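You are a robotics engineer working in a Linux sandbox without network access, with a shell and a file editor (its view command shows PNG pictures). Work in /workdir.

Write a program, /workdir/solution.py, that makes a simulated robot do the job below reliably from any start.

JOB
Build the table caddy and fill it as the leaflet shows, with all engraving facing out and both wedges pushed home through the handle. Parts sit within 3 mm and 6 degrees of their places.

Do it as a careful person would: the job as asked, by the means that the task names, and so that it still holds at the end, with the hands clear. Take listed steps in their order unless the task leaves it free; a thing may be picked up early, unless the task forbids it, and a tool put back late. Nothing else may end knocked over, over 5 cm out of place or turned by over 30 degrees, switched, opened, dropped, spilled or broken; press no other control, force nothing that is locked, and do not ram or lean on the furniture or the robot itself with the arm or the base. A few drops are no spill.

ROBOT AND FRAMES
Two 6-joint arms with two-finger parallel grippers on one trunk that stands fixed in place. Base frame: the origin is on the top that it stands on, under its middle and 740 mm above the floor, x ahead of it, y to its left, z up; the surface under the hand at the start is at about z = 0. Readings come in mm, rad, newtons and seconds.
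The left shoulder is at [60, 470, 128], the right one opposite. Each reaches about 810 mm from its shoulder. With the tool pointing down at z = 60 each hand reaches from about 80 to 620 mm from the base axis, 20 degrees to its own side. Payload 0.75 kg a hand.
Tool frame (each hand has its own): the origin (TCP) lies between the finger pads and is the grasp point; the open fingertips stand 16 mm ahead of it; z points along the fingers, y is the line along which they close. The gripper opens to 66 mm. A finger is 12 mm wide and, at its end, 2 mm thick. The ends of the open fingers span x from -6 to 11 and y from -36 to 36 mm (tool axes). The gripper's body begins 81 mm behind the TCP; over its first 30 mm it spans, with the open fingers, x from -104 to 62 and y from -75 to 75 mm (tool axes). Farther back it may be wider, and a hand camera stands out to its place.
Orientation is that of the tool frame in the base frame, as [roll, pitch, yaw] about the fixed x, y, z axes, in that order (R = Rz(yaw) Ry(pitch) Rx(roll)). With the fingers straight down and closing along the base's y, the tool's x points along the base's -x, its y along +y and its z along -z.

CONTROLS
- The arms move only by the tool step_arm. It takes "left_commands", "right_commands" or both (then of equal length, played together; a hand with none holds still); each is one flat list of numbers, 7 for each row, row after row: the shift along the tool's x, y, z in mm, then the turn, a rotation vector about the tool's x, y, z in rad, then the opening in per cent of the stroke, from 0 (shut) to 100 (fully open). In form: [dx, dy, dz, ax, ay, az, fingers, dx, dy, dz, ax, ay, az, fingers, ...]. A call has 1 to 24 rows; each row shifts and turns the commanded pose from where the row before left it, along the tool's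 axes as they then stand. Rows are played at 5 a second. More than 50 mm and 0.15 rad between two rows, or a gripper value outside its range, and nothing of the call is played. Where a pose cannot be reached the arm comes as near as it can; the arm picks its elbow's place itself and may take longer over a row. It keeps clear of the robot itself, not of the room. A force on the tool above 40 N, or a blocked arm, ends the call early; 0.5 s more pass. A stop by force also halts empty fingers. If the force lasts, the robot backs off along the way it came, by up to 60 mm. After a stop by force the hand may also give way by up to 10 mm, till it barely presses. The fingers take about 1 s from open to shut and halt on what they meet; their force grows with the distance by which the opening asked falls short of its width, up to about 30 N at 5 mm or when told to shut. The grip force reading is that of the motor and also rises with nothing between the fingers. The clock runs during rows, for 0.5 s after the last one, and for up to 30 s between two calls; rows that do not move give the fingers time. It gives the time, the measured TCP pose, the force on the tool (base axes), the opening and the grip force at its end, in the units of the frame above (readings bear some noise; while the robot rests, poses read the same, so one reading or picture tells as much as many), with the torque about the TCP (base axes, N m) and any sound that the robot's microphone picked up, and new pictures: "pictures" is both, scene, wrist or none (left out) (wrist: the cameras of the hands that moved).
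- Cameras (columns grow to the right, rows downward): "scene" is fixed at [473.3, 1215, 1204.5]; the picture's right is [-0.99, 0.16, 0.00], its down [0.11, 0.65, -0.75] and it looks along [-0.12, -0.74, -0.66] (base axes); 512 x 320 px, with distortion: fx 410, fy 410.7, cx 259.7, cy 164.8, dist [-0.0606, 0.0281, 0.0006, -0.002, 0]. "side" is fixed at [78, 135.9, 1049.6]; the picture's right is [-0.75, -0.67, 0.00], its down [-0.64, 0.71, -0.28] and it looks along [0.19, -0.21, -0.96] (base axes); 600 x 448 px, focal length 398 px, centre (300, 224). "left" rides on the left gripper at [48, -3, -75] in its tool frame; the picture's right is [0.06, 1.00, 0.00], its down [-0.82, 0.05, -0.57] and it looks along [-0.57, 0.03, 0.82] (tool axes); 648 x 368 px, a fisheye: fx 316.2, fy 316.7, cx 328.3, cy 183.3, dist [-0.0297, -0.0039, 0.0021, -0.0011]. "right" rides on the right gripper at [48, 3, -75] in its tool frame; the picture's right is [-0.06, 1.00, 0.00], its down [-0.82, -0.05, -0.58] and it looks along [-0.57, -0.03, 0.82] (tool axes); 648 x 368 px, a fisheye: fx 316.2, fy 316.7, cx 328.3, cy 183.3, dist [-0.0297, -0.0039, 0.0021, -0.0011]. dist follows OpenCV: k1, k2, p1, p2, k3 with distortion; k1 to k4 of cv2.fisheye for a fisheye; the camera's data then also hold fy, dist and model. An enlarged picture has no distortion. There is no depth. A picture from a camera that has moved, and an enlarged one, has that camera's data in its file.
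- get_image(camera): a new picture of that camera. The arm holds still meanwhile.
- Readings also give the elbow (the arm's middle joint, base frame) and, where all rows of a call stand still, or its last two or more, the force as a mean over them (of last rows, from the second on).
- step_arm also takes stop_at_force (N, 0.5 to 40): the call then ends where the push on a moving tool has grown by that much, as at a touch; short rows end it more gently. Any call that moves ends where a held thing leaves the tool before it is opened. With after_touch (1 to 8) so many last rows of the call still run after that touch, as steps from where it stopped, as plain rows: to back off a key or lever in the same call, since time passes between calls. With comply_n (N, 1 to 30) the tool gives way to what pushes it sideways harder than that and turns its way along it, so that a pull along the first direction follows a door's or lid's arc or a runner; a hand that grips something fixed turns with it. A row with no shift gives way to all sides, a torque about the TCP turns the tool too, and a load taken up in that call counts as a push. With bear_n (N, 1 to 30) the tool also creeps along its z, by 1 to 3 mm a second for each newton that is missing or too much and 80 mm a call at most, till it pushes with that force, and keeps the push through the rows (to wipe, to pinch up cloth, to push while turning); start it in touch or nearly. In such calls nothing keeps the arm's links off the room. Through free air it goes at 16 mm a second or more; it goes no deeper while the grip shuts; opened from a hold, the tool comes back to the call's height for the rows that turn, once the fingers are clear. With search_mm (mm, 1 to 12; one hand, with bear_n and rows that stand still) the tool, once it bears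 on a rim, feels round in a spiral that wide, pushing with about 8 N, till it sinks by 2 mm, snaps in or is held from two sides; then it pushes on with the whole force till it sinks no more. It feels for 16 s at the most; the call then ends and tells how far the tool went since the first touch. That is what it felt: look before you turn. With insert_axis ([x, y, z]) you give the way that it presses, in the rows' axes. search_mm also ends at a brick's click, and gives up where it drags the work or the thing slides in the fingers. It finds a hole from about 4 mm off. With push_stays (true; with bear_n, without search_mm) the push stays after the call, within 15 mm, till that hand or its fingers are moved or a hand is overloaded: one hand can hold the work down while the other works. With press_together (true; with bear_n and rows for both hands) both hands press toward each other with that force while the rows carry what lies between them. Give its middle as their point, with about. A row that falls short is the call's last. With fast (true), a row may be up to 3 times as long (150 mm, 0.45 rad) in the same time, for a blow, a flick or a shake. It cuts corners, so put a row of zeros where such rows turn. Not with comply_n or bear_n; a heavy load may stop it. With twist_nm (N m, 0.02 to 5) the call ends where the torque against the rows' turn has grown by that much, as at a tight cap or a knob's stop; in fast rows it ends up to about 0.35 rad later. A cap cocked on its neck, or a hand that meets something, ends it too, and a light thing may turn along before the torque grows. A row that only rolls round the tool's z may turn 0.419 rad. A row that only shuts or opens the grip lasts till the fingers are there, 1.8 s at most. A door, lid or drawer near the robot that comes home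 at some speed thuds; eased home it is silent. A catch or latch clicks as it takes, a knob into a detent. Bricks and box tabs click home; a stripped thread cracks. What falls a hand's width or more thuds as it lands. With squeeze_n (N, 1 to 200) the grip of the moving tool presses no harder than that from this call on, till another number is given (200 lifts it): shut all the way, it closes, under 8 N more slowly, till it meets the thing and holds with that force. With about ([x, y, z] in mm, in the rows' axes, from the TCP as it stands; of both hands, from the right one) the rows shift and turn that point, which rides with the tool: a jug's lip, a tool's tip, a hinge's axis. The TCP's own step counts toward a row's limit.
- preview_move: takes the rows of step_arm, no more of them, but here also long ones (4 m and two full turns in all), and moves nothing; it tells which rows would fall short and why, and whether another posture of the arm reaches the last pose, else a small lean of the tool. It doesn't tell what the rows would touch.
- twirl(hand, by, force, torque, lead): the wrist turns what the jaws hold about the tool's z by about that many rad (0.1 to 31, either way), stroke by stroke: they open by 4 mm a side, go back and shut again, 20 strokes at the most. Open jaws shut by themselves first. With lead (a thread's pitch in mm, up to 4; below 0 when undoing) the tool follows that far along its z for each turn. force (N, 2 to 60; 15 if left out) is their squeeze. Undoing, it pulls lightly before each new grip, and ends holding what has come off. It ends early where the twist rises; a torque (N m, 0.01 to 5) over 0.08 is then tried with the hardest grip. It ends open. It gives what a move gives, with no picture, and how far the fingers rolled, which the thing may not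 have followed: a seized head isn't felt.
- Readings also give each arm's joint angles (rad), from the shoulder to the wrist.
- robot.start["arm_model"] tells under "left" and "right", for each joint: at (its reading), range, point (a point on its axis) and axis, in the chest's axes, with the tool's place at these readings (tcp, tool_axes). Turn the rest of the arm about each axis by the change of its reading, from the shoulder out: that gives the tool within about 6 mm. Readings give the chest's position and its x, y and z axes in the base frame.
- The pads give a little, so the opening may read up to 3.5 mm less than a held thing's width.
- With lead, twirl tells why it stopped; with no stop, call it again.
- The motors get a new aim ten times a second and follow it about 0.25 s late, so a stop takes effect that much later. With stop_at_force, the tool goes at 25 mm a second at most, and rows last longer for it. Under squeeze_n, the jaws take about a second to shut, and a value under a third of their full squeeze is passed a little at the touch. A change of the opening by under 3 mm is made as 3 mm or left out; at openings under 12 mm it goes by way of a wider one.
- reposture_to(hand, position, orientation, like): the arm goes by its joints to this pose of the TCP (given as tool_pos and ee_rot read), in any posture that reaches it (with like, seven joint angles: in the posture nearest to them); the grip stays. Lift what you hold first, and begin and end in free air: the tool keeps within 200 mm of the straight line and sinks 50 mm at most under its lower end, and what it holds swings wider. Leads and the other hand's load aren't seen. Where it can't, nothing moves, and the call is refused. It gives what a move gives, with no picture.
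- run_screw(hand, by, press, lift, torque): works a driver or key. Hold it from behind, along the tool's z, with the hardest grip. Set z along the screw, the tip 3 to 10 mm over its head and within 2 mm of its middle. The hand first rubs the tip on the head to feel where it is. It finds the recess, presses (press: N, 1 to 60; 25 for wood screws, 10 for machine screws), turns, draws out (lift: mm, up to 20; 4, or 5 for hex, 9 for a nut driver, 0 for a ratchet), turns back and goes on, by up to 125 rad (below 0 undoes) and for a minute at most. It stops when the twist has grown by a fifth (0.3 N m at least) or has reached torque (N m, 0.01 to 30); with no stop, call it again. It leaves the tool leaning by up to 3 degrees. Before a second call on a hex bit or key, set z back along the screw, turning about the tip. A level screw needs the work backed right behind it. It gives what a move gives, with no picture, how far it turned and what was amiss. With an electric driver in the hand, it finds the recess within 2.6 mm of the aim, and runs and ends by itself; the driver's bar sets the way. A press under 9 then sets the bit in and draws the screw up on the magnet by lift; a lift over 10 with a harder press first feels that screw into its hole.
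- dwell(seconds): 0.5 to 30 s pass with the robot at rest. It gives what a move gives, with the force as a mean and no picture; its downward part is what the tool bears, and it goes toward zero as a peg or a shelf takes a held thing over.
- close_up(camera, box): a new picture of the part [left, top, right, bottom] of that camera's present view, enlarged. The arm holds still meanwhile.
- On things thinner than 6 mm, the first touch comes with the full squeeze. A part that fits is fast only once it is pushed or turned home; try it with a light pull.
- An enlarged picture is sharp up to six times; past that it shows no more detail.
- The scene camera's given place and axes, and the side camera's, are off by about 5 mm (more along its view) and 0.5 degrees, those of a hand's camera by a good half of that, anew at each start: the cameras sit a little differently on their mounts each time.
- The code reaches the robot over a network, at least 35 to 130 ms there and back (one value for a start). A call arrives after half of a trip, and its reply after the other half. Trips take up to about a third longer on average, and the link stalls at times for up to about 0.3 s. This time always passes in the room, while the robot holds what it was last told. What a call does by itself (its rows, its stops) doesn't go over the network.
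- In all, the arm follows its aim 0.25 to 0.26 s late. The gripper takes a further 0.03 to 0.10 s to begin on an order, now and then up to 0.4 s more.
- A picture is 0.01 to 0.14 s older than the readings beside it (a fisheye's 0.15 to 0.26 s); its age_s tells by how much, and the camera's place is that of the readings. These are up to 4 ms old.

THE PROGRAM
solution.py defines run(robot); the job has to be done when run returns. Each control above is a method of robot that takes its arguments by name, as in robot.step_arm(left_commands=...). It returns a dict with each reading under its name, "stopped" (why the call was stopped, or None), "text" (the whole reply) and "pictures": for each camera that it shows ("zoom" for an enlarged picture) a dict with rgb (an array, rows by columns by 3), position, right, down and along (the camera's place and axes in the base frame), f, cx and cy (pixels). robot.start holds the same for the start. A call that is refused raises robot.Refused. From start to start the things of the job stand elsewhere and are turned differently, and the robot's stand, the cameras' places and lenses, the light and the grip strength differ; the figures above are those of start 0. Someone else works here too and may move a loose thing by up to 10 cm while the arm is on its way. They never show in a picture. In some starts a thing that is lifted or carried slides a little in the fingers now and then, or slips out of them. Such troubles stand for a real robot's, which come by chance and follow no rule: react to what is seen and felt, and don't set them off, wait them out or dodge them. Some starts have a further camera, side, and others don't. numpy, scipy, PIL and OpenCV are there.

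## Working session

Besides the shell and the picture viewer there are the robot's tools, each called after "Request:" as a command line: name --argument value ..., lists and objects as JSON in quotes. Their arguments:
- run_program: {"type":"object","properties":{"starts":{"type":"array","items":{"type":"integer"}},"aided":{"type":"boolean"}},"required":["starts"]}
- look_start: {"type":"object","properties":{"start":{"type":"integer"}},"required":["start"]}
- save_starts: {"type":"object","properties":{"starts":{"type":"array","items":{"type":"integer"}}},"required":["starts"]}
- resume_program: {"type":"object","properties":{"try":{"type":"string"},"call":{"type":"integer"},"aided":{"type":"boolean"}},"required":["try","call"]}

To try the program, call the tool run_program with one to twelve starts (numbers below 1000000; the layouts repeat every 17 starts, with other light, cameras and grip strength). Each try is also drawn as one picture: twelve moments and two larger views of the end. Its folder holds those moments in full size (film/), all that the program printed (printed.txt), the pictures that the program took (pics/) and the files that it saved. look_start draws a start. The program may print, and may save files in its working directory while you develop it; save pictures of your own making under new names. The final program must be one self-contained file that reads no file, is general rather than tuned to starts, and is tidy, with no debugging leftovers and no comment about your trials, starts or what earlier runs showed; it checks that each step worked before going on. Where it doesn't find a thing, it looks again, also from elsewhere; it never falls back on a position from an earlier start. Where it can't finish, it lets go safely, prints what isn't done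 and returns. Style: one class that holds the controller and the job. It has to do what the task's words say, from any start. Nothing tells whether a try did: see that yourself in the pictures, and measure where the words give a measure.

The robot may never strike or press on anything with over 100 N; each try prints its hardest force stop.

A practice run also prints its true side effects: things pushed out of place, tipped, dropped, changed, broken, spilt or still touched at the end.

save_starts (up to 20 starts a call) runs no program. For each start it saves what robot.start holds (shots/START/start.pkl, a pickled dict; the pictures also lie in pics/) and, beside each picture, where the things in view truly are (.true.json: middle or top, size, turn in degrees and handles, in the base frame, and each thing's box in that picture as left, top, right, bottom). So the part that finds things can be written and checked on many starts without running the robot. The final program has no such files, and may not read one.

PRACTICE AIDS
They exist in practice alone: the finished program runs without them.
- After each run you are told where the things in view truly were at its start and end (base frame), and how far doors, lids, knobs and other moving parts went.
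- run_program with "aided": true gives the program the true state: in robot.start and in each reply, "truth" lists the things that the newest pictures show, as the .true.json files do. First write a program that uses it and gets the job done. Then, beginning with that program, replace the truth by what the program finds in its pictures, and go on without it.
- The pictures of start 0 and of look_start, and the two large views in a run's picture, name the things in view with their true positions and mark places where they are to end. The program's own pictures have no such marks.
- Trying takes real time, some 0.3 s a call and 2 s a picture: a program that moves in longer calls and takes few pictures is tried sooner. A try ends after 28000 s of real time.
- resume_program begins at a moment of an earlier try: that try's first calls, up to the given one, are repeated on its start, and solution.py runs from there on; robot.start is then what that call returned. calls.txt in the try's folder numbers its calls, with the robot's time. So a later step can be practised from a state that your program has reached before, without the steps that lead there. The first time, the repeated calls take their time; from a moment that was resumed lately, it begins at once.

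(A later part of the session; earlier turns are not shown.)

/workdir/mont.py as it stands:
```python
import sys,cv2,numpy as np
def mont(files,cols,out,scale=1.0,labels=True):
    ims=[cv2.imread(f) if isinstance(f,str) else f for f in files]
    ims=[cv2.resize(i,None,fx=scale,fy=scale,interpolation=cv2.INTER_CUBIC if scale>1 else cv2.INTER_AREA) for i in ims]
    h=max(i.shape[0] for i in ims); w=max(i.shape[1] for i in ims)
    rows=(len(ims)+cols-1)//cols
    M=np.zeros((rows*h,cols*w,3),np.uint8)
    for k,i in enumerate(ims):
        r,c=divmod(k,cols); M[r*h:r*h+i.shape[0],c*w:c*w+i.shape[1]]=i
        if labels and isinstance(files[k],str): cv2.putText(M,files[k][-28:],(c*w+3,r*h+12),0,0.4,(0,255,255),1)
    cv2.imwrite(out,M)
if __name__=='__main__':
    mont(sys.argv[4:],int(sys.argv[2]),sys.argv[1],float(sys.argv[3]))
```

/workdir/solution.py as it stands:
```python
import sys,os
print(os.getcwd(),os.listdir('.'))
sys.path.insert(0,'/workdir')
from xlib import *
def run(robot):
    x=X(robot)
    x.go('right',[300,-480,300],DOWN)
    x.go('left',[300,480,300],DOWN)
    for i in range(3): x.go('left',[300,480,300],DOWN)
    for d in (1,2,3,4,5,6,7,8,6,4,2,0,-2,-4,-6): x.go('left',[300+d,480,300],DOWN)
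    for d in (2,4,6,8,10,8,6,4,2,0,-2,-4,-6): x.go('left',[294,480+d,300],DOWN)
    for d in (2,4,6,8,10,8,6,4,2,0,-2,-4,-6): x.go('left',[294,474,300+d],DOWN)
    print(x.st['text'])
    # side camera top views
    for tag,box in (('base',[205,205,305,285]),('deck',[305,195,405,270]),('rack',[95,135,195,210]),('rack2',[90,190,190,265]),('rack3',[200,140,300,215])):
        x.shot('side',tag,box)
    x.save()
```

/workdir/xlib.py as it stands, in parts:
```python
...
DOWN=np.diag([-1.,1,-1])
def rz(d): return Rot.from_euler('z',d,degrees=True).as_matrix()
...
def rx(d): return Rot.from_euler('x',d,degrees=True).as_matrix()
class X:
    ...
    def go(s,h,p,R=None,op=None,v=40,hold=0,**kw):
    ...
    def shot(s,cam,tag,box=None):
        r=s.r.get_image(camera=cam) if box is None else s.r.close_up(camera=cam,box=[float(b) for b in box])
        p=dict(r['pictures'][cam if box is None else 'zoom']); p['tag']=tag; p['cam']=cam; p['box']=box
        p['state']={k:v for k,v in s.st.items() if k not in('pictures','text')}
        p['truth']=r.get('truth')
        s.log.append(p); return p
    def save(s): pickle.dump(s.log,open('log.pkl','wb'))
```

Request:
run_program --starts '[13]' --aided true

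```text
start 13: the program ran to its end; ended at 39 s after 51 calls; force stops 0; side effects: none; picture: runs/003_start13/film.png
truly, at the start (base frame, mm): caddy base middle [256.0, -44.0, 5.0], turned 106.0 degrees; caddy end wall middle [240.0, 245.0, 40.0], turned -90.0 degrees; engraved caddy wall middle [350.0, 245.0, 37.0], turned -90.0 degrees; caddy end wall middle [295.0, 245.0, 40.0], turned -90.0 degrees; engraved caddy wall middle [405.0, 245.0, 37.0], turned -90.0 degrees; caddy handle middle [460.0, 245.0, 75.0], turned -90.0 degrees; ketchup bottle middle [459.0, -411.0, 73.0], turned 154.0 degrees; mustard bottle middle [417.0, -564.0, 21.0], turned 146.0 degrees; salt shaker middle [415.0, -329.0, 44.0], turned -177.0 degrees; pepper shaker middle [459.0, -570.0, 44.0], turned -15.0 degrees; toothpick dispenser middle [116.0, -261.0, 44.0], turned -95.0 degrees; caddy deck middle [315.0, -290.0, 23.0], turned -90.0 degrees; caddy wedge middle [445.0, -37.0, 24.0], turned -90.0 degrees; caddy wedge middle [445.0, -102.0, 24.0], turned -90.0 degrees; menu plaque middle [445.0, 50.0, 64.0], turned -90.0 degrees; caddy leaflet middle [613.0, -41.0, 133.0], turned -90.0 degrees
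truly, at the end (base frame, mm): caddy base middle [256.0, -44.0, 5.0], turned 106.0 degrees; caddy end wall middle [240.0, 245.0, 40.0], turned -90.0 degrees; engraved caddy wall middle [350.0, 245.0, 37.0], turned -90.0 degrees; caddy end wall middle [295.0, 245.0, 40.0], turned -90.0 degrees; engraved caddy wall middle [405.0, 245.0, 37.0], turned -90.0 degrees; caddy handle middle [460.0, 245.0, 75.0], turned -90.0 degrees; ketchup bottle middle [459.0, -411.0, 73.0], turned 154.0 degrees; mustard bottle middle [417.0, -564.0, 21.0], turned 146.0 degrees; salt shaker middle [415.0, -329.0, 44.0], turned -177.0 degrees; pepper shaker middle [459.0, -570.0, 44.0], turned -15.0 degrees; toothpick dispenser middle [116.0, -261.0, 44.0], turned -95.0 degrees; caddy deck middle [315.0, -290.0, 23.0], turned -90.0 degrees; caddy wedge middle [445.0, -37.0, 24.0], turned -90.0 degrees; caddy wedge middle [445.0, -102.0, 24.0], turned -90.0 degrees; menu plaque middle [445.0, 50.0, 64.0], turned -90.0 degrees
-3.6] [-1.41 -0.    0.32] F [2.3, 1.6, 1.0] op 66.0 0.0 t 26.2
left cmd [294. 478. 300.] err [-0.6  3.9 -3.6] [-1.41 -0.    0.32] F [2.1, 0.2, 1.5] op 66.0 0.1 t 26.9
left cmd [294. 476. 300.] err [-0.6  4.1 -3.6] [-1.41 -0.    0.32] F [4.6, 1.0, 2.3] op 66.0 0.0 t 27.7
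left cmd [294. 474. 300.] err [-0.9  4.1 -3.5] [-1.41 -0.    0.32] F [2.6, 1.5, 2.3] op 66.0 0.2 t 28.5
left cmd [294. 474. 302.] err [-1.8  3.7 -5.6] [-1.41  0.28  0.32] F [1.6, 0.7, -1.0] op 66.0 0.1 t 29.2
left cmd [294. 474. 304.] err [-2.6  3.5 -6.7] [-1.41  0.57  0.33] F [-0.4, 1.0, -3.3] op 66.0 0.1 t 30.0
left cmd [294. 474. 306.] err [-3.2  3.7 -6.7] [-1.41  0.51  0.33] F [-0.6, 0.2, -2.4] op 66.0 0.1 t 30.8
left cmd [294. 474. 308.] err [-3.2  3.7 -5.9] [-1.41  0.28  0.21] F [-2.1, -0.1, -2.7] op 66.0 0.1 t 31.5
left cmd [294. 474. 310.] err [-3.   3.5 -5.3] [-1.41  0.11  0.21] F [-2.8, -0.1, -2.9] op 66.0 0.1 t 32.3
left cmd [294. 474. 308.] err [-2.9  3.2 -3.2] [-1.41  0.11  0.26] F [-0.8, 0.1, 0.2] op 66.0 0.1 t 33.0
left cmd [294. 474. 306.] err [-1.6  3.3 -1.3] [-1.29 -0.29  0.26] F [-0.3, -0.2, 2.5] op 66.0 0.1 t 33.8
left cmd [294. 474. 304.] err [-1.5  3.1 -1.9] [-1.41 -0.12  0.32] F [2.4, 0.6, 2.0] op 66.0 0.0 t 34.6
left cmd [294. 474. 302.] err [-1.1  3.1 -2. ] [-1.41 -0.12  0.32] F [2.7, -0.5, 3.2] op 66.0 0.1 t 35.3
left cmd [294. 474. 300.] err [-0.7  3.2 -1.6] [-1.41 -0.12  0.32] F [2.5, 0.3, 3.6] op 66.0 0.1 t 36.1
left cmd [294. 474. 298.] err [-0.4  3.1 -1.6] [-1.41 -0.    0.32] F [2.9, 0.9, 3.4] op 66.0 0.1 t 36.9
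left cmd [294. 474. 296.] err [-0.3  3.  -1.6] [-1.41 -0.    0.32] F [3.3, -0.1, 3.0] op 66.0 0.0 t 37.6
left cmd [294. 474. 294.] err [-0.1  2.9 -2.1] [-1.41  0.11  0.26] F [3.2, 1.0, 3.3] op 66.0 0.1 t 38.4
time: 38.4
left_tool_pos: [293.9, 476.9, 291.9]
left_ee_rot: [-3.117, -0.002, -3.137]
left_wrist_force: [3.2, 1.0, 3.3]
left_torque: [-0.01, 0.05, 0.03]
left_opening: 66.0
left_gripper_force: 0.1
left_joint angles: [-0.051, -0.389, 0.0, 1.747, 0.024, 1.787, -0.04]
left_elbow: [1.9, 467.0, 427.9]
right_tool_pos: [299.7, -482.1, 297.5]
right_ee_rot: [3.133, -0.005, 3.136]
right_wrist_force: [1.2, 0.4, -0.1]
right_torque: [-0.04, -0.03, -0.05]
right_opening: 66.0
right_gripper_force: 0.0
right_joint angles: [-0.058, -0.363, 0.0, 1.707, 0.009, 1.805, -0.052]
right_elbow: [8.9, -466.9, 430.1]
left joints allow a turn about the tool's z of: [2.967, -2.967]
chest position: [0.0, 0.2, 127.8]
chest axes: [[1.0, 0.0, 0.0], [0.0, 1.0, 0.0], [0.0, 0.0, 1.0]]
```

```bash
cd /workdir; ls runs/003_start13; head -36 runs/003_start13/printed.txt | cut -c1-110; python3 mont.py v/a.png 2 1.5 $(ls runs/003_start13/pics/*zoom*.png | head -5 | sed 4d)
```

```text
calls.txt
film
film.png
log.pkl
pics
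printed.txt
solution.py
/workdir/runs/003_start13 ['.link', 'solution.py', 'printed.txt', 'pics']
right cmd [ 300. -480.  300.] err [-0.4 -1.6 -5.7] [ 0.5   1.09 -0.33] F [0.7, 0.2, -3.5] op 66.0 0.0 t 1.6
left cmd [300. 480. 300.] err [-1.6  1.9 -8.2] [-1.3   0.68  0.39] F [-0.6, 0.0, -2.6] op 66.0 0.0 t 4.8
left cmd [300. 480. 300.] err [-1.5  1.8 -7.9] [-1.3   0.69  0.21] F [-0.5, -0.7, -2.0] op 66.0 0.0 t 5.5
left cmd [300. 480. 300.] err [-1.5  1.8 -7.7] [-1.3   0.63  0.21] F [-1.1, -0.7, -2.1] op 66.0 0.1 t 6.3
left cmd [300. 480. 300.] err [-1.7  1.6 -7.7] [-1.3   0.63  0.33] F [-1.3, -0.8, -2.6] op 66.0 0.1 t 7.0
left cmd [301. 480. 300.] err [-2.5  1.5 -6.9] [-1.3   0.51  0.33] F [-1.0, -0.5, -2.4] op 66.0 0.0 t 7.8
left cmd [302. 480. 300.] err [-3.3  1.5 -6.3] [-1.3   0.4   0.21] F [-2.6, -1.8, -2.5] op 66.0 0.1 t 8.6
left cmd [303. 480. 300.] err [-3.4  1.7 -5.7] [-1.29  0.28  0.21] F [-3.7, -0.5, -3.5] op 66.0 0.0 t 9.3
left cmd [304. 480. 300.] err [-3.5  1.8 -5.2] [-1.29  0.17  0.21] F [-2.9, 0.0, -4.4] op 66.0 0.0 t 10.1
left cmd [305. 480. 300.] err [-3.4  1.8 -5.1] [-1.29  0.17  0.21] F [-2.8, -0.5, -3.1] op 66.0 0.1 t 11.0
left cmd [306. 480. 300.] err [-3.7  1.8 -5.3] [-1.29  0.28  0.21] F [-3.7, -1.3, -3.2] op 66.0 0.0 t 11.7
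left cmd [307. 480. 300.] err [-3.5  2.1 -5. ] [-1.29  0.28  0.21] F [-2.8, -0.6, -4.4] op 66.0 0.0 t 12.5
left cmd [308. 480. 300.] err [-3.7  1.9 -5.1] [-1.29  0.28  0.21] F [-2.4, -0.4, -1.9] op 66.0 0.1 t 13.2
left cmd [306. 480. 300.] err [-1.7  2.  -5. ] [-1.29  0.28  0.21] F [-0.9, -1.2, -1.9] op 66.0 0.1 t 14.0
left cmd [304. 480. 300.] err [ 0.1  2.  -5. ] [-1.29  0.28  0.21] F [2.7, -0.1, 0.6] op 66.0 0.1 t 14.8
left cmd [302. 480. 300.] err [ 0.1  2.2 -4. ] [-1.29  0.11  0.21] F [2.5, -0.1, 2.2] op 66.0 0.0 t 15.5
left cmd [300. 480. 300.] err [ 0.4  2.  -4. ] [-1.29 -0.    0.21] F [3.6, -0.6, 2.8] op 66.0 0.1 t 16.3
left cmd [298. 480. 300.] err [ 0.6  1.8 -4. ] [-1.29 -0.    0.21] F [4.0, 0.4, 1.6] op 66.0 0.1 t 17.0
left cmd [296. 480. 300.] err [ 0.4  1.5 -3.5] [-1.29 -0.06  0.21] F [3.5, 0.2, 2.9] op 66.0 0.0 t 17.8
left cmd [294. 480. 300.] err [ 0.5  1.6 -3. ] [-1.29 -0.06  0.21] F [3.4, -0.3, 1.9] op 66.0 0.1 t 18.6
left cmd [294. 482. 300.] err [ 0.1  1.2 -3.1] [-1.29 -0.06  0.21] F [3.0, -0.8, 2.3] op 66.0 0.0 t 19.3
left cmd [294. 484. 300.] err [-0.4  1.2 -3.3] [-1.29 -0.    0.21] F [3.8, -1.3, 3.6] op 66.0 0.1 t 20.1
left cmd [294. 486. 300.] err [-0.6  2.1 -3.6] [-1.29 -0.    0.21] F [1.9, -0.1, 0.9] op 66.0 0.1 t 20.8
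left cmd [294. 488. 300.] err [-0.7  2.  -3.4] [-1.29 -0.    0.21] F [2.9, -0.4, 1.0] op 66.0 0.1 t 21.6
left cmd [294. 490. 300.] err [-0.7  2.2 -3.5] [-1.29 -0.    0.21] F [2.6, -1.1, 1.7] op 66.0 0.0 t 22.4
left cmd [294. 488. 300.] err [-0.8  4.2 -3.5] [-1.29 -0.    0.32] F [2.8, 0.9, 1.8] op 66.0 0.0 t 23.1
left cmd [294. 486. 300.] err [-1.   4.9 -3.5] [-1.41 -0.    0.32] F [2.8, 0.9, 1.7] op 66.0 0.1 t 23.9
left cmd [294. 484. 300.] err [-0.9  4.3 -3.6] [-1.41 -0.    0.32] F [1.8, 1.5, 0.4] op 66.0 0.0 t 24.6
left cmd [294. 482. 300.] err [-0.7  3.8 -3.6] [-1.41 -0.    0.32] F [2.5, 1.8, 1.1] op 66.0 0.0 t 25.4
left cmd [294. 480. 300.] err [-0.6  4.7 -3.6] [-1.41 -0.    0.32] F [2.3, 1.6, 1.0] op 66.0 0.0 t 26.2
left cmd [294. 478. 300.] err [-0.6  3.9 -3.6] [-1.41 -0.    0.32] F [2.1, 0.2, 1.5] op 66.0 0.1 t 26.9
left cmd [294. 476. 300.] err [-0.6  4.1 -3.6] [-1.41 -0.    0.32] F [4.6, 1.0, 2.3] op 66.0 0.0 t 27.7
left cmd [294. 474. 300.] err [-0.9  4.1 -3.5] [-1.41 -0.    0.32] F [2.6, 1.5, 2.3] op 66.0 0.2 t 28.5
left cmd [294. 474. 302.] err [-1.8  3.7 -5.6] [-1.41  0.28  0.32] F [1.6, 0.7, -1.0] op 66.0 0.1 t 29.2
left cmd [294. 474. 304.] err [-2.6  3.5 -6.7] [-1.41  0.57  0.33] F [-0.4, 1.0, -3.3] op 66.0 0.1 t 30.0
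```

View /workdir/v/a.png

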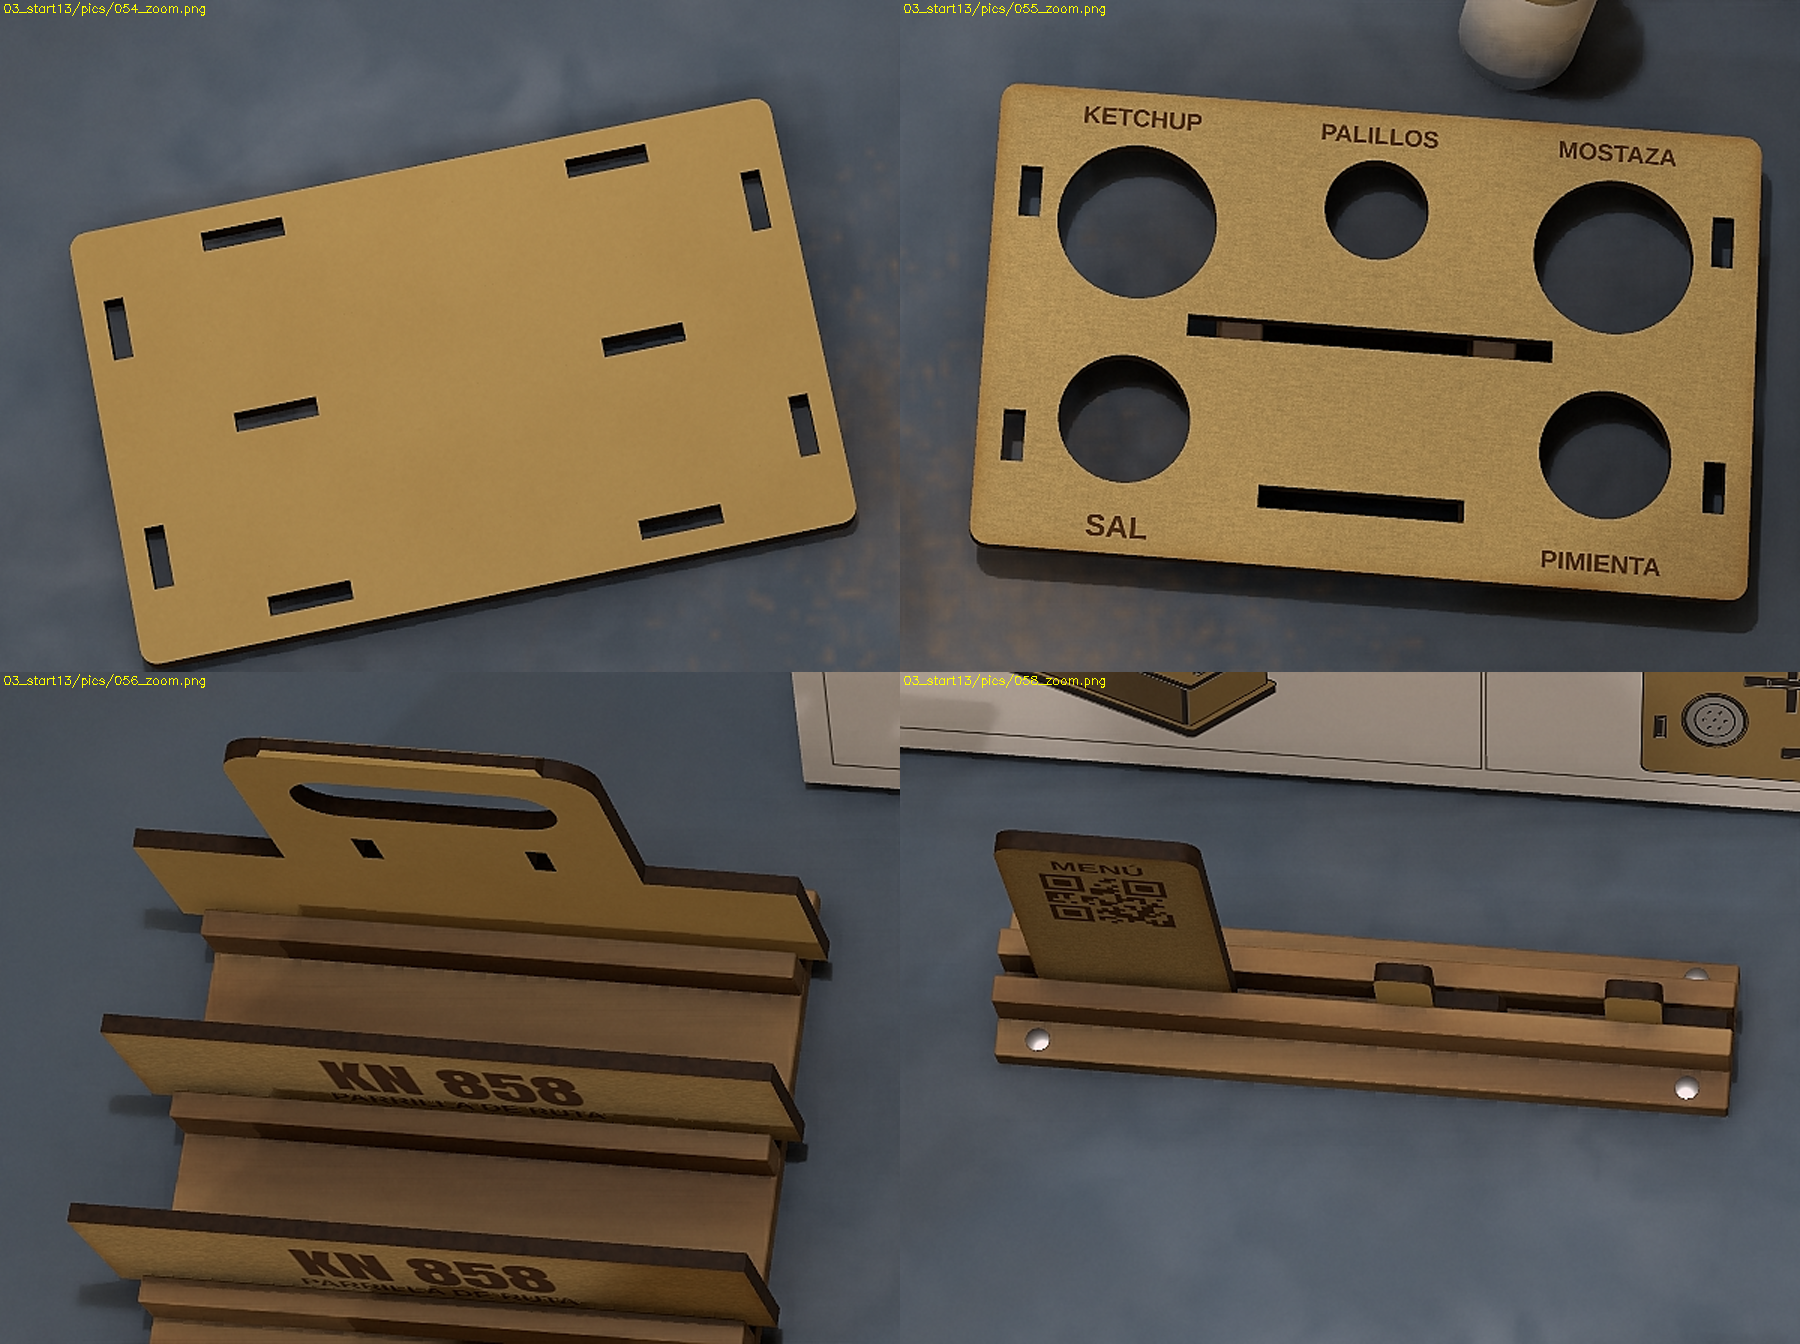

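Request:
save_starts --starts '[17,18,19,20,21,22,23,24,25,26,27,28,29,30,31,32,33,36,42,47]'

```text
shots/17: start.pkl, pics/000_scene.true.json, pics/000_right.true.json, pics/000_left.true.json, pics/000_side.true.json
shots/18: start.pkl, pics/000_scene.true.json, pics/000_right.true.json, pics/000_left.true.json, pics/000_side.true.json
shots/19: start.pkl, pics/000_scene.true.json, pics/000_right.true.json, pics/000_left.true.json, pics/000_side.true.json
shots/20: start.pkl, pics/000_scene.true.json, pics/000_right.true.json, pics/000_left.true.json, pics/000_side.true.json
shots/21: start.pkl, pics/000_scene.true.json, pics/000_right.true.json, pics/000_left.true.json, pics/000_side.true.json
shots/22: start.pkl, pics/000_scene.true.json, pics/000_right.true.json, pics/000_left.true.json, pics/000_side.true.json
shots/23: start.pkl, pics/000_scene.true.json, pics/000_right.true.json, pics/000_left.true.json, pics/000_side.true.json
shots/24: start.pkl, pics/000_scene.true.json, pics/000_right.true.json, pics/000_left.true.json, pics/000_side.true.json
shots/25: start.pkl, pics/000_scene.true.json, pics/000_right.true.json, pics/000_left.true.json, pics/000_side.true.json
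shots/26: start.pkl, pics/000_scene.true.json, pics/000_right.true.json, pics/000_left.true.json, pics/000_side.true.json
shots/27: start.pkl, pics/000_scene.true.json, pics/000_right.true.json, pics/000_left.true.json, pics/000_side.true.json
shots/28: start.pkl, pics/000_scene.true.json, pics/000_right.true.json, pics/000_left.true.json, pics/000_side.true.json
shots/29: start.pkl, pics/000_scene.true.json, pics/000_right.true.json, pics/000_left.true.json, pics/000_side.true.json
shots/30: start.pkl, pics/000_scene.true.json, pics/000_right.true.json, pics/000_left.true.json, pics/000_side.true.json
shots/31: start.pkl, pics/000_scene.true.json, pics/000_right.true.json, pics/000_left.true.json, pics/000_side.true.json
shots/32: start.pkl, pics/000_scene.true.json, pics/000_right.true.json, pics/000_left.true.json, pics/000_side.true.json
shots/33: start.pkl, pics/000_scene.true.json, pics/000_right.true.json, pics/000_left.true.json, pics/000_side.true.json
shots/36: start.pkl, pics/000_scene.true.json, pics/000_right.true.json, pics/000_left.true.json, pics/000_side.true.json
shots/42: start.pkl, pics/000_scene.true.json, pics/000_right.true.json, pics/000_left.true.json, pics/000_side.true.json
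shots/47: start.pkl, pics/000_scene.true.json, pics/000_right.true.json, pics/000_left.true.json, pics/000_side.true.json
```

```bash
cd /workdir; cat > tools_cmp.py <<'E'
import json,glob,pickle,numpy as np
def load(s):
    T={}
    for f in glob.glob(f'shots/{s}/pics/*.true.json'):
        for t in json.load(open(f))['things']:
            T[(t['name'],tuple(t['centre']),t['yaw'],t['tilt'])]=t
    return T,pickle.load(open(f'shots/{s}/start.pkl','rb'))
for s in list(range(17,34))+[36,42,47]:
    T,d=load(s); T0,d0=load(s%17)
    p=d['pictures']
    print(s,s%17,'diff',[k for k in T if k not in T0],np.round(p['scene']['position']-d0['pictures']['scene']['position']),np.round(p['side']['position']-d0['pictures']['side']['position']),d['left_tool_pos'],p['left']['rgb'].shape,p['left']['f'],p['left']['model'],p['scene']['rgb'].shape,p['scene']['f'],p['side']['f'],d['chest position'])
E
python3 tools_cmp.py
```

```text
17 0 diff [('mustard bottle', (430.0, -215.0, 73.0), -83.0, 0), ('caddy wedge', (445.0, -37.0, 24.0), -90.0, 90)] [ 151. -297. -343.] [-115. -132.   -9.] [345.0, 69.3, 207.8] (368, 648, 3) 316.2 fisheye (320, 512, 3) 410.0 448.9 [0.0, 0.1, 128.0]
18 1 diff [] [   61. -1022.   192.] [437. 194. 350.] [329.2, 127.1, 253.7] (368, 648, 3) 316.2 fisheye (320, 512, 3) 393.9 615.4 [-0.1, -0.0, 127.9]
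19 2 diff [] [ 49. 423.  90.] [-206.  235.  296.] [342.6, 85.0, 237.9] (368, 648, 3) 316.2 fisheye (320, 512, 3) 410.0 615.4 [-0.1, -0.2, 127.9]
20 3 diff [('caddy leaflet', (559.0, -31.0, 133.0), -89.0, 0)] [202. 179. 707.] [-205. -269.  -79.] [287.3, -8.2, 207.7] (368, 648, 3) 316.2 fisheye (320, 512, 3) 410.0 424.5 [0.2, -0.1, 128.1]
21 4 diff [] [ 646. -107. -120.] [-872. 1223.  468.] [324.5, 139.7, 209.8] (368, 648, 3) 316.2 fisheye (320, 512, 3) 313.9 615.4 [-0.2, -0.0, 128.1]
22 5 diff [('ketchup bottle', (585.0, -405.0, 73.0), 20.0, 0), ('pepper shaker', (423.0, -435.0, 44.0), -69.0, 0)] [-776.  539.  526.] [ 287. -104.  397.] [287.5, 2.1, 207.2] (368, 648, 3) 316.2 fisheye (320, 512, 3) 410.0 615.4 [0.0, 0.1, 128.0]
23 6 diff [] [-33. -81.  54.] [ 136.  258. -366.] [340.2, 91.2, 208.7] (368, 648, 3) 316.2 fisheye (320, 512, 3) 410.0 519.8 [-0.1, -0.1, 128.1]
24 7 diff [] [-466. 1316.  414.] [  16.  617. -557.] [329.5, 128.4, 238.0] (368, 648, 3) 316.2 fisheye (320, 512, 3) 410.0 448.7 [-0.2, -0.1, 127.9]
25 8 diff [] [ -7. 108. -97.] [   6. -266.   29.] [346.5, 59.7, 208.1] (368, 648, 3) 316.2 fisheye (320, 512, 3) 275.6 615.4 [0.0, -0.1, 128.1]
26 9 diff [] [ 137. -566. -571.] [  53.  578. -222.] [350.3, 36.1, 207.7] (368, 648, 3) 316.2 fisheye (320, 512, 3) 313.3 469.2 [0.0, -0.1, 128.0]
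27 10 diff [('caddy leaflet', (564.0, -30.0, 133.0), -91.0, 0)] [121. 156. 176.] [  97. -420. -391.] [287.3, -9.5, 207.3] (368, 648, 3) 316.2 fisheye (320, 512, 3) 385.7 520.8 [-0.0, -0.2, 128.0]
28 11 diff [('mustard bottle', (375.0, -220.0, 73.0), -106.0, 0), ('salt shaker', (338.0, -500.0, 44.0), -126.0, 0), ('caddy leaflet', (540.0, 74.0, 133.0), -94.0, 0)] [  73. -396. -135.] [-947.  722.  706.] [343.2, 82.6, 229.1] (368, 648, 3) 316.2 fisheye (320, 512, 3) 293.2 615.4 [0.0, 0.0, 128.0]
29 12 diff [('ketchup bottle', (508.0, -183.0, 73.0), 167.0, 0), ('toothpick dispenser', (493.0, -263.0, 44.0), 155.0, 0), ('caddy leaflet', (608.0, 90.0, 133.0), -88.0, 0)] [-117.  -61.  100.] [ -84. 1271. -726.] [346.7, 60.5, 208.5] (368, 648, 3) 316.2 fisheye (320, 512, 3) 265.9 615.4 [0.0, -0.0, 127.9]
30 13 diff [('size block', (300.0, 880.0, 71.0), -82.0, 0)] [-214.  186.   36.] [-85.  58.  98.] [396.9, 602.9, 192.6] (368, 648, 3) 316.2 fisheye (320, 512, 3) 390.5 595.7 [-0.0, 0.1, 127.9]
31 14 diff [] [ 501. -608. -253.] [-302.  -88. -331.] [395.7, 470.8, 256.2] (368, 648, 3) 316.2 fisheye (320, 512, 3) 293.4 470.8 [0.0, -0.1, 128.0]
32 15 diff [('salt shaker', (378.0, -364.0, 44.0), -136.0, 0)] [-782.  351.  253.] [ 143.  456. -213.] [396.5, 471.5, 290.4] (368, 648, 3) 316.2 fisheye (320, 512, 3) 410.0 384.8 [0.0, 0.0, 128.0]
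33 16 diff [('ketchup bottle', (644.0, -405.0, 73.0), -172.0, 0), ('salt shaker', (372.0, -501.0, 44.0), -122.0, 0), ('toothpick dispenser', (466.0, -255.0, 44.0), 34.0, 0)] [-631. -205.  134.] [524. -33. 351.] [335.3, 109.3, 236.1] (368, 648, 3) 316.2 fisheye (320, 512, 3) 275.3 615.4 [0.0, -0.0, 128.1]
36 2 diff [] [-292. -971. -319.] [429.  37.  18.] [351.4, 29.1, 206.8] (368, 648, 3) 316.2 fisheye (320, 512, 3) 214.2 433.4 [-0.1, 0.2, 127.9]
42 8 diff [] [ -93.  195. -165.] [  -2. -346.   23.] [349.8, 36.4, 207.5] (368, 648, 3) 316.2 fisheye (320, 512, 3) 285.0 615.4 [-0.1, 0.0, 127.9]
47 13 diff [('ketchup bottle', (459.0, -412.0, 73.0), 154.0, 0), ('pepper shaker', (458.0, -571.0, 44.0), -15.0, 0)] [ 286.  239. -219.] [ 110.  129. -338.] [286.5, 16.0, 207.7] (368, 648, 3) 316.2 fisheye (320, 512, 3) 301.4 504.4 [-0.0, -0.1, 128.0]
```

```bash
cd /workdir
cat > meas1.py <<'E'
import pickle,numpy as np,cv2
from scipy.optimize import least_squares
L=pickle.load(open('runs/003_start13/log.pkl','rb'))
def rect(p,c,yaw,z,W=240,H=160,s=8):
    u,v=np.meshgrid((np.arange(W*s)+.5)/s-W/2,H/2-(np.arange(H*s)+.5)/s)
    a=np.radians(yaw); P=np.stack([c[0]+u*np.cos(a)-v*np.sin(a),c[1]+u*np.sin(a)+v*np.cos(a),np.full_like(u,z)],-1)-p['position']
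    x=P@p['right']/(P@p['along'])*p['f']+p['cx']; y=P@p['down']/(P@p['along'])*p['f']+p['cy']
    return cv2.remap(p['rgb'],x.astype('f4'),y.astype('f4'),cv2.INTER_CUBIC)
def measure(im,W,H,s,size):
    f=im.astype('f4'); y=f[...,0]-f[...,2]
    thr=0.5*np.median(y[y>40])+0.5*0
    m=(y>thr).astype('u1')
    cs,hi=cv2.findContours(m,cv2.RETR_CCOMP,cv2.CHAIN_APPROX_NONE)
    k=int(np.argmax([cv2.contourArea(c) for c in cs]))
    o=cs[k][:,0].astype(float)
    r=cv2.minAreaRect(o.astype('f4')); box=cv2.boxPoints(r)
    box=box[np.argsort(np.arctan2(box[:,1]-r[0][1],box[:,0]-r[0][0]))]
    lines=[]
    for i in range(4):
        a,b=box[i],box[(i+1)%4]; d=(b-a)/np.linalg.norm(b-a); t=(o-a)@d; n=(o-a)@[-d[1],d[0]]
        q=o[(t>80)&(t<np.linalg.norm(b-a)-80)&(abs(n)<20)]; vx,vy,x0,y0=cv2.fitLine(q.astype('f4'),cv2.DIST_HUBER,0,.01,.01).ravel()
        lines.append(np.cross([x0,y0,1],[x0+vx,y0+vy,1]))
    C=np.array([np.cross(lines[i-1],lines[i]) for i in range(4)]); C=C[:,:2]/C[:,2:]
    print('outer',np.linalg.norm(C-np.roll(C,1,0),axis=1)/s)
    w,h=size[0]/2,size[1]/2
    Hm=cv2.getPerspectiveTransform(C.astype('f4'),np.array([[-w,h],[w,h],[w,-h],[-w,-h]],'f4'))
    for j,c in enumerate(cs):
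        if hi[0][j][3]==k and cv2.contourArea(c)>s*s*60:
            q=cv2.perspectiveTransform(c.astype('f4'),Hm)[:,0]
            lo=np.percentile(q,4,axis=0);hi_=np.percentile(q,96,axis=0)
            A=cv2.contourArea(q); 
            if A/np.prod(hi_-lo)<0.88:
                r=least_squares(lambda x:np.hypot(*(q-x[:2]).T)-x[2],[*q.mean(0),20]).x; print('circle',r[:2].round(2),'dia',round(2*r[2],2))
            else: print('slot',((lo+hi_)/2).round(2),(hi_-lo).round(2))
b=rect(L[0],(256,-44),106,10.5); d=rect(L[1],(315,-290),-90,26)
measure(b,240,160,8,(212,132)); measure(d,240,160,8,(212,132))
E
python3 meas1.py
```

```text
outer [130.97631263 210.75016013 131.05489832 210.59831968]
slot [-54.99 -56.09] [24.56  6.15]
slot [ 55.04 -56.11] [24.64  6.13]
slot [-96.07 -35.05] [ 6.12 18.67]
slot [ 96.09 -35.08] [ 6.15 18.62]
slot [-5.501e+01 -3.000e-02] [24.56  6.18]
slot [ 5.506e+01 -4.000e-02] [24.75  6.13]
slot [-96.04  35.  ] [ 6.14 18.63]
slot [96.1  34.97] [ 6.15 18.75]
slot [-54.96  56.01] [24.65  6.16]
slot [55.07 55.99] [24.65  6.13]
outer [131.05072746 210.50812261 130.82588934 210.65184186]
slot [-2.000e-02 -4.695e+01] [56.36  6.69]
slot [ 96.05 -35.  ] [ 6.31 14.75]
slot [-95.95 -34.89] [ 6.28 14.6 ]
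circle [ 65.99 -27.99] dia 36.39
circle [-66.   -27.96] dia 36.29
slot [-0.07  0.05] [97.83  6.43]
slot [96.   35.11] [ 6.31 14.76]
slot [-95.95  34.99] [ 6.28 14.61]
circle [65.98 28.53] dia 44.41
circle [-66.02  28.49] dia 44.31
circle [-0.07 37.02] dia 28.97
```

```bash
cd /workdir
cat > solution.py <<'E'
import sys,os
sys.path.insert(0,'/workdir')
from xlib import *
def proj(p,P):
    d=np.array(P)-p['position']; return np.array([d@p['right'],d@p['down']])/(d@p['along'])*p['f']+[p['cx'],p['cy']]
def run(robot):
    x=X(robot); side=robot.start['pictures']['side']
    def sz(tag,P,w):
        c=proj(side,P); x.shot('side',tag,[c[0]-w/2,c[1]-w*.373,c[0]+w/2,c[1]+w*.373])
    x.go('right',[300,-400,330],DOWN)
    G=rz(-90)@DOWN
    H=rx(-90)@G   # fingers toward -y
    print(H)
    V=H@rz(90)
    x.go('left',[300,150,300],G)
    x.go('left',[300,100,300],H,hold=2); sz('grip_open',[300,170,300],150)
    x.go('left',[300,100,300],V,hold=2); sz('grip_side',[300,170,300],150)
    x.go('left',[300,100,300],V,op=12,hold=5);x.go('left',[300,100,300],H,hold=2); sz('grip_shut',[300,170,300],150)
    for k,(tag,px,py,pz) in enumerate((('handle',460,245,143),('long',405,245,67),('end',295,225,70),('plaque',445,50,120),('wedge',445,-92,48))):
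        x.go('left',[px,py,pz+110],G,op=55)
        x.shot('left',tag+'_above')
        x.go('left',[px,py,pz],G,v=15,stop_at_force=20)
        x.shot('left',tag+'_at')
        x.go('left',[px,py,pz],G,op=0,hold=6)
        x.shot('left',tag+'_shut')
        x.go('left',[px,py,pz+100],G,v=15)
        x.go('left',[330,150,330],G)
        x.shot('left',tag+'_held')
        x.go('left',[300,100,330],H,hold=2); sz(tag+'_edge',[300,60,330],100)
        x.go('left',[300,100,330],V,hold=2); sz(tag+'_face',[300,60 if k else 35,330],130 if k<2 else 100)
        x.go('left',[300,100,330],H)
        x.go('left',[330,150,330],G)
        x.go('left',[330,500+k*30,250],G)
        x.go('left',[330,500+k*30,pz+10],G,op=0)
        x.go('left',[330,500+k*30,pz+10],G,op=100,hold=5)
        x.go('left',[330,500+k*30,280],G,op=100)
    x.save()
E
```

```text
(no output)
```

Request:
run_program --starts '[13]' --aided true

```text
start 13: the program ran to its end; ended at 174 s after 104 calls; force stops 11, the hardest at 61 N; side effects: none; picture: runs/005_start13/film.png
truly, at the start (base frame, mm): caddy base middle [256.0, -44.0, 5.0], turned 106.0 degrees; caddy end wall middle [240.0, 245.0, 40.0], turned -90.0 degrees; engraved caddy wall middle [350.0, 245.0, 37.0], turned -90.0 degrees; caddy end wall middle [295.0, 245.0, 40.0], turned -90.0 degrees; engraved caddy wall middle [405.0, 245.0, 37.0], turned -90.0 degrees; caddy handle middle [460.0, 245.0, 75.0], turned -90.0 degrees; ketchup bottle middle [459.0, -411.0, 73.0], turned 154.0 degrees; mustard bottle middle [417.0, -564.0, 21.0], turned 146.0 degrees; salt shaker middle [415.0, -329.0, 44.0], turned -177.0 degrees; pepper shaker middle [459.0, -570.0, 44.0], turned -15.0 degrees; toothpick dispenser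 middle [116.0, -261.0, 44.0], turned -95.0 degrees; caddy deck middle [315.0, -290.0, 23.0], turned -90.0 degrees; caddy wedge middle [445.0, -37.0, 24.0], turned -90.0 degrees; caddy wedge middle [445.0, -102.0, 24.0], turned -90.0 degrees; menu plaque middle [445.0, 50.0, 64.0], turned -90.0 degrees; caddy leaflet middle [613.0, -41.0, 133.0], turned -90.0 degrees
truly, at the end (base frame, mm): caddy base middle [256.0, -44.0, 5.0], turned 106.0 degrees; caddy end wall middle [240.0, 245.0, 40.0], turned -90.0 degrees; engraved caddy wall middle [350.0, 235.0, 37.0], turned -90.0 degrees; caddy end wall middle [295.0, 245.0, 40.0], turned -90.0 degrees; engraved caddy wall middle [405.0, 223.0, 37.0], turned -90.0 degrees; caddy handle middle [460.0, 187.0, 71.0], turned -90.0 degrees; ketchup bottle middle [459.0, -411.0, 73.0], turned 154.0 degrees; mustard bottle middle [417.0, -564.0, 21.0], turned 146.0 degrees; salt shaker middle [415.0, -329.0, 44.0], turned -177.0 degrees; pepper shaker middle [459.0, -570.0, 44.0], turned -15.0 degrees; toothpick dispenser middle [116.0, -261.0, 44.0], turned -95.0 degrees; caddy deck middle [315.0, -290.0, 23.0], turned -90.0 degrees; caddy wedge middle [445.0, -37.0, 24.0], turned -90.0 degrees; caddy wedge middle [445.0, -102.0, 24.0], turned -90.0 degrees; menu plaque middle [445.0, 50.0, 64.0], turned -90.0 degrees
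 [330. 590. 130.] err [-51.4 -17.  -95.6] [-24.57  49.75   7.18] F [-2.9, -1.3, 1.6] op 43.4 0.1 t 146.0
left cmd [330. 590. 280.] err [  44.7   35.4 -172.6] [-24.88  49.72   6.61] F [-6.5, -3.2, -0.9] op 66.0 0.0 t 147.4
left cmd [445. -92. 158.] err [ 31.7 333.  -18.2] [-23.87  49.94   7.73] F [-7.8, 1.3, -0.5] op 36.0 0.0 t 150.1
STOPPED stopped in row 4 (left hand): the force on the tool changed by as much as was asked; the commanded pose now lies on the row's line, as far along as the tool got
left cmd [445. -92.  48.] err [ 14.8 328.5  81.3] [-26.75  46.77   8.7 ] F [-5.2, 2.0, -1.5] op 35.3 1.1 t 152.8
left cmd [445. -92.  48.] err [ 21.7 330.8  85. ] [-28.02  45.32   8.64] F [9.2, -1.7, 3.8] op 27.0 32.8 t 155.1
left cmd [445. -92. 148.] err [ 37.2 340.   -1.2] [-25.32  48.48   7.02] F [1.8, -1.0, 0.9] op 17.1 32.8 t 156.6
left cmd [330. 150. 330.] err [ 157.6  126.6 -177.1] [-26.82  47.24   8.9 ] F [16.0, -3.3, -1.2] op 14.6 32.9 t 157.4
STOPPED stopped in row 4 (left hand): the held thing left the tool; the commanded pose is now the measured one
left cmd [300. 100. 330.] err [ 182.8  166.6 -167.1] [ 36.89  45.72 -19.5 ] F [-1.0, 0.5, -0.4] op 0.0 23.1 t 159.3
left cmd [300. 100. 330.] err [ 182.9  166.7 -167.4] [ 36.95  45.93 -19.36] F [2.1, 0.5, 0.5] op 0.0 23.0 t 163.1
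left cmd [300. 100. 330.] err [ 182.9  166.6 -167.2] [ 36.82  45.26 -19.63] F [-0.4, 0.6, -0.6] op 0.0 23.2 t 166.7
left cmd [330. 150. 330.] err [ 162.9  125.9 -166. ] [-30.03  48.02  10.46] F [-8.9, 1.9, -1.0] op 0.0 23.9 t 168.0
STOPPED stopped in row 11 (left hand): the force on the tool passed its limit at 49 N (the readings are from after the stop); the commanded pose is now the measured one
left cmd [330. 620. 250.] err [  18.4  -98.8 -231.9] [-32.18  45.02   4.89] F [-1.6, -0.3, 1.2] op 0.0 23.4 t 170.8
STOPPED stopped in row 3 (left hand): the force on the tool passed its limit at 48 N (the readings are from after the stop); the commanded pose is now the measured one
left cmd [330. 620.  58.] err [  16.1 -100.   -38.3] [-30.68  40.86   5.13] F [-5.1, -1.8, 1.7] op 0.0 23.9 t 171.8
STOPPED stopped in row 1 (left hand): the force on the tool passed its limit at 50 N (the readings are from after the stop); the commanded pose is now the measured one
left cmd [330. 620.  58.] err [ -0.6 -96.3 -21.1] [-31.38  45.53   5.1 ] F [-2.7, -1.7, 0.9] op 45.3 0.1 t 173.1
left cmd [330. 620. 280.] err [  80.8  -34.9 -173.3] [-31.4   45.29   4.84] F [-7.2, -2.7, 0.8] op 66.0 0.1 t 174.5
```

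```bash
cd /workdir; head -24 runs/005_start13/printed.txt | cut -c1-200; python3 mont.py v/a.png 3 1 $(ls runs/005_start13/pics/*zoom*.png | head -3)
```

```text
right cmd [ 300. -400.  330.] err [ 1.  -0.2 -5.3] [-0.2   1.03 -0.32] F [0.5, 0.2, -3.4] op 66.0 0.0 t 1.2
[[-2.22044605e-16  1.00000000e+00  0.00000000e+00]
 [ 2.22044605e-16  4.93038066e-32 -1.00000000e+00]
 [-1.00000000e+00 -2.22044605e-16 -2.22044605e-16]]
left cmd [300. 150. 300.] err [-0.2 -2.1 -2.9] [-0.12  0.21  0.3 ] F [3.7, -6.0, 3.9] op 66.0 0.0 t 4.6
left cmd [300. 100. 300.] err [-0.8  3.2  6.1] [-0.74 -0.52  0.1 ] F [0.1, -0.3, 1.9] op 66.0 0.0 t 8.3
left cmd [300. 100. 300.] err [-0.3  2.6  2.5] [-0.32 35.81 -0.04] F [1.4, 0.1, -1.8] op 66.0 0.1 t 10.8
left cmd [300. 100. 300.] err [-1.1  2.6  2. ] [-0.16 35.47 -0.1 ] F [1.1, 0.1, 0.6] op 7.1 0.1 t 13.4
left cmd [300. 100. 300.] err [-1.1  2.6  2.3] [-0.18 35.11 -0.18] F [-1.5, 0.3, -0.5] op 7.1 0.0 t 17.1
left cmd [460. 245. 253.] err [-58.    2.1 -81.3] [-0.74 35.73  0.39] F [-6.9, 3.3, -2.1] op 36.0 0.0 t 20.8
STOPPED stopped in row 7 (left hand): the force on the tool changed by as much as was asked; the commanded pose now lies on the row's line, as far along as the tool got
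left cmd [460. 245. 143.] err [-92.    0.6 -28.2] [-1.8  34.    0.31] F [-5.6, 3.0, -1.0] op 36.0 0.1 t 24.8
left cmd [460. 245. 143.] err [-91.8   0.5 -28.1] [-1.8  34.    0.31] F [-3.0, 1.9, -0.1] op 0.0 25.3 t 27.2
left cmd [460. 245. 243.] err [-37.5   2.4 -45.1] [-1.68 34.   -0.08] F [-9.6, 3.5, -2.7] op 0.0 25.7 t 29.2
left cmd [330. 150. 330.] err [  90.8   94.5 -125.2] [-1.72 34.17  0.46] F [-7.3, 3.1, -2.8] op 0.0 25.4 t 30.0
left cmd [300. 100. 330.] err [  97.9   93.7 -109.2] [-1.42 34.57  0.49] F [4.7, -1.2, -1.7] op 0.0 25.3 t 33.8
left cmd [300. 100. 330.] err [  97.5   93.8 -108.8] [-1.89 46.81  0.42] F [2.8, -1.3, -1.7] op 0.0 24.9 t 37.0
left cmd [300. 100. 330.] err [  97.1   93.7 -109.2] [-1.58 46.2   0.48] F [2.8, 0.3, -2.6] op 0.0 25.0 t 40.4
left cmd [330. 150. 330.] err [  82.2   86.6 -125.1] [-13.31  45.65   5.2 ] F [-7.6, 3.3, -2.5] op 0.0 25.0 t 43.6
left cmd [330. 500. 250.] err [ -24.6   57.  -157.6] [-13.47  44.63   4.64] F [0.6, -0.6, 2.5] op 0.0 25.3 t 45.9
left cmd [330. 500. 153.] err [ -94.9   33.  -129.7] [-13.68  45.52   4.6 ] F [3.4, 1.2, -2.3] op 0.0 25.5 t 47.1
left cmd [330. 500. 153.] err [-107.4   33.6 -116.4] [-13.83  48.05   4.75] F [-10.0, -0.6, 33.3] op 61.1 0.1 t 53.7
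left cmd [330. 500. 280.] err [ -12.8   62.4 -170.2] [-13.61  45.     4.86] F [-5.2, -1.7, 0.2] op 66.0 0.0 t 55.0
STOPPED stopped in row 8 (left hand): the force on the tool passed its limit at 50 N (the readings are from after the stop); the commanded pose is now the measured one
```

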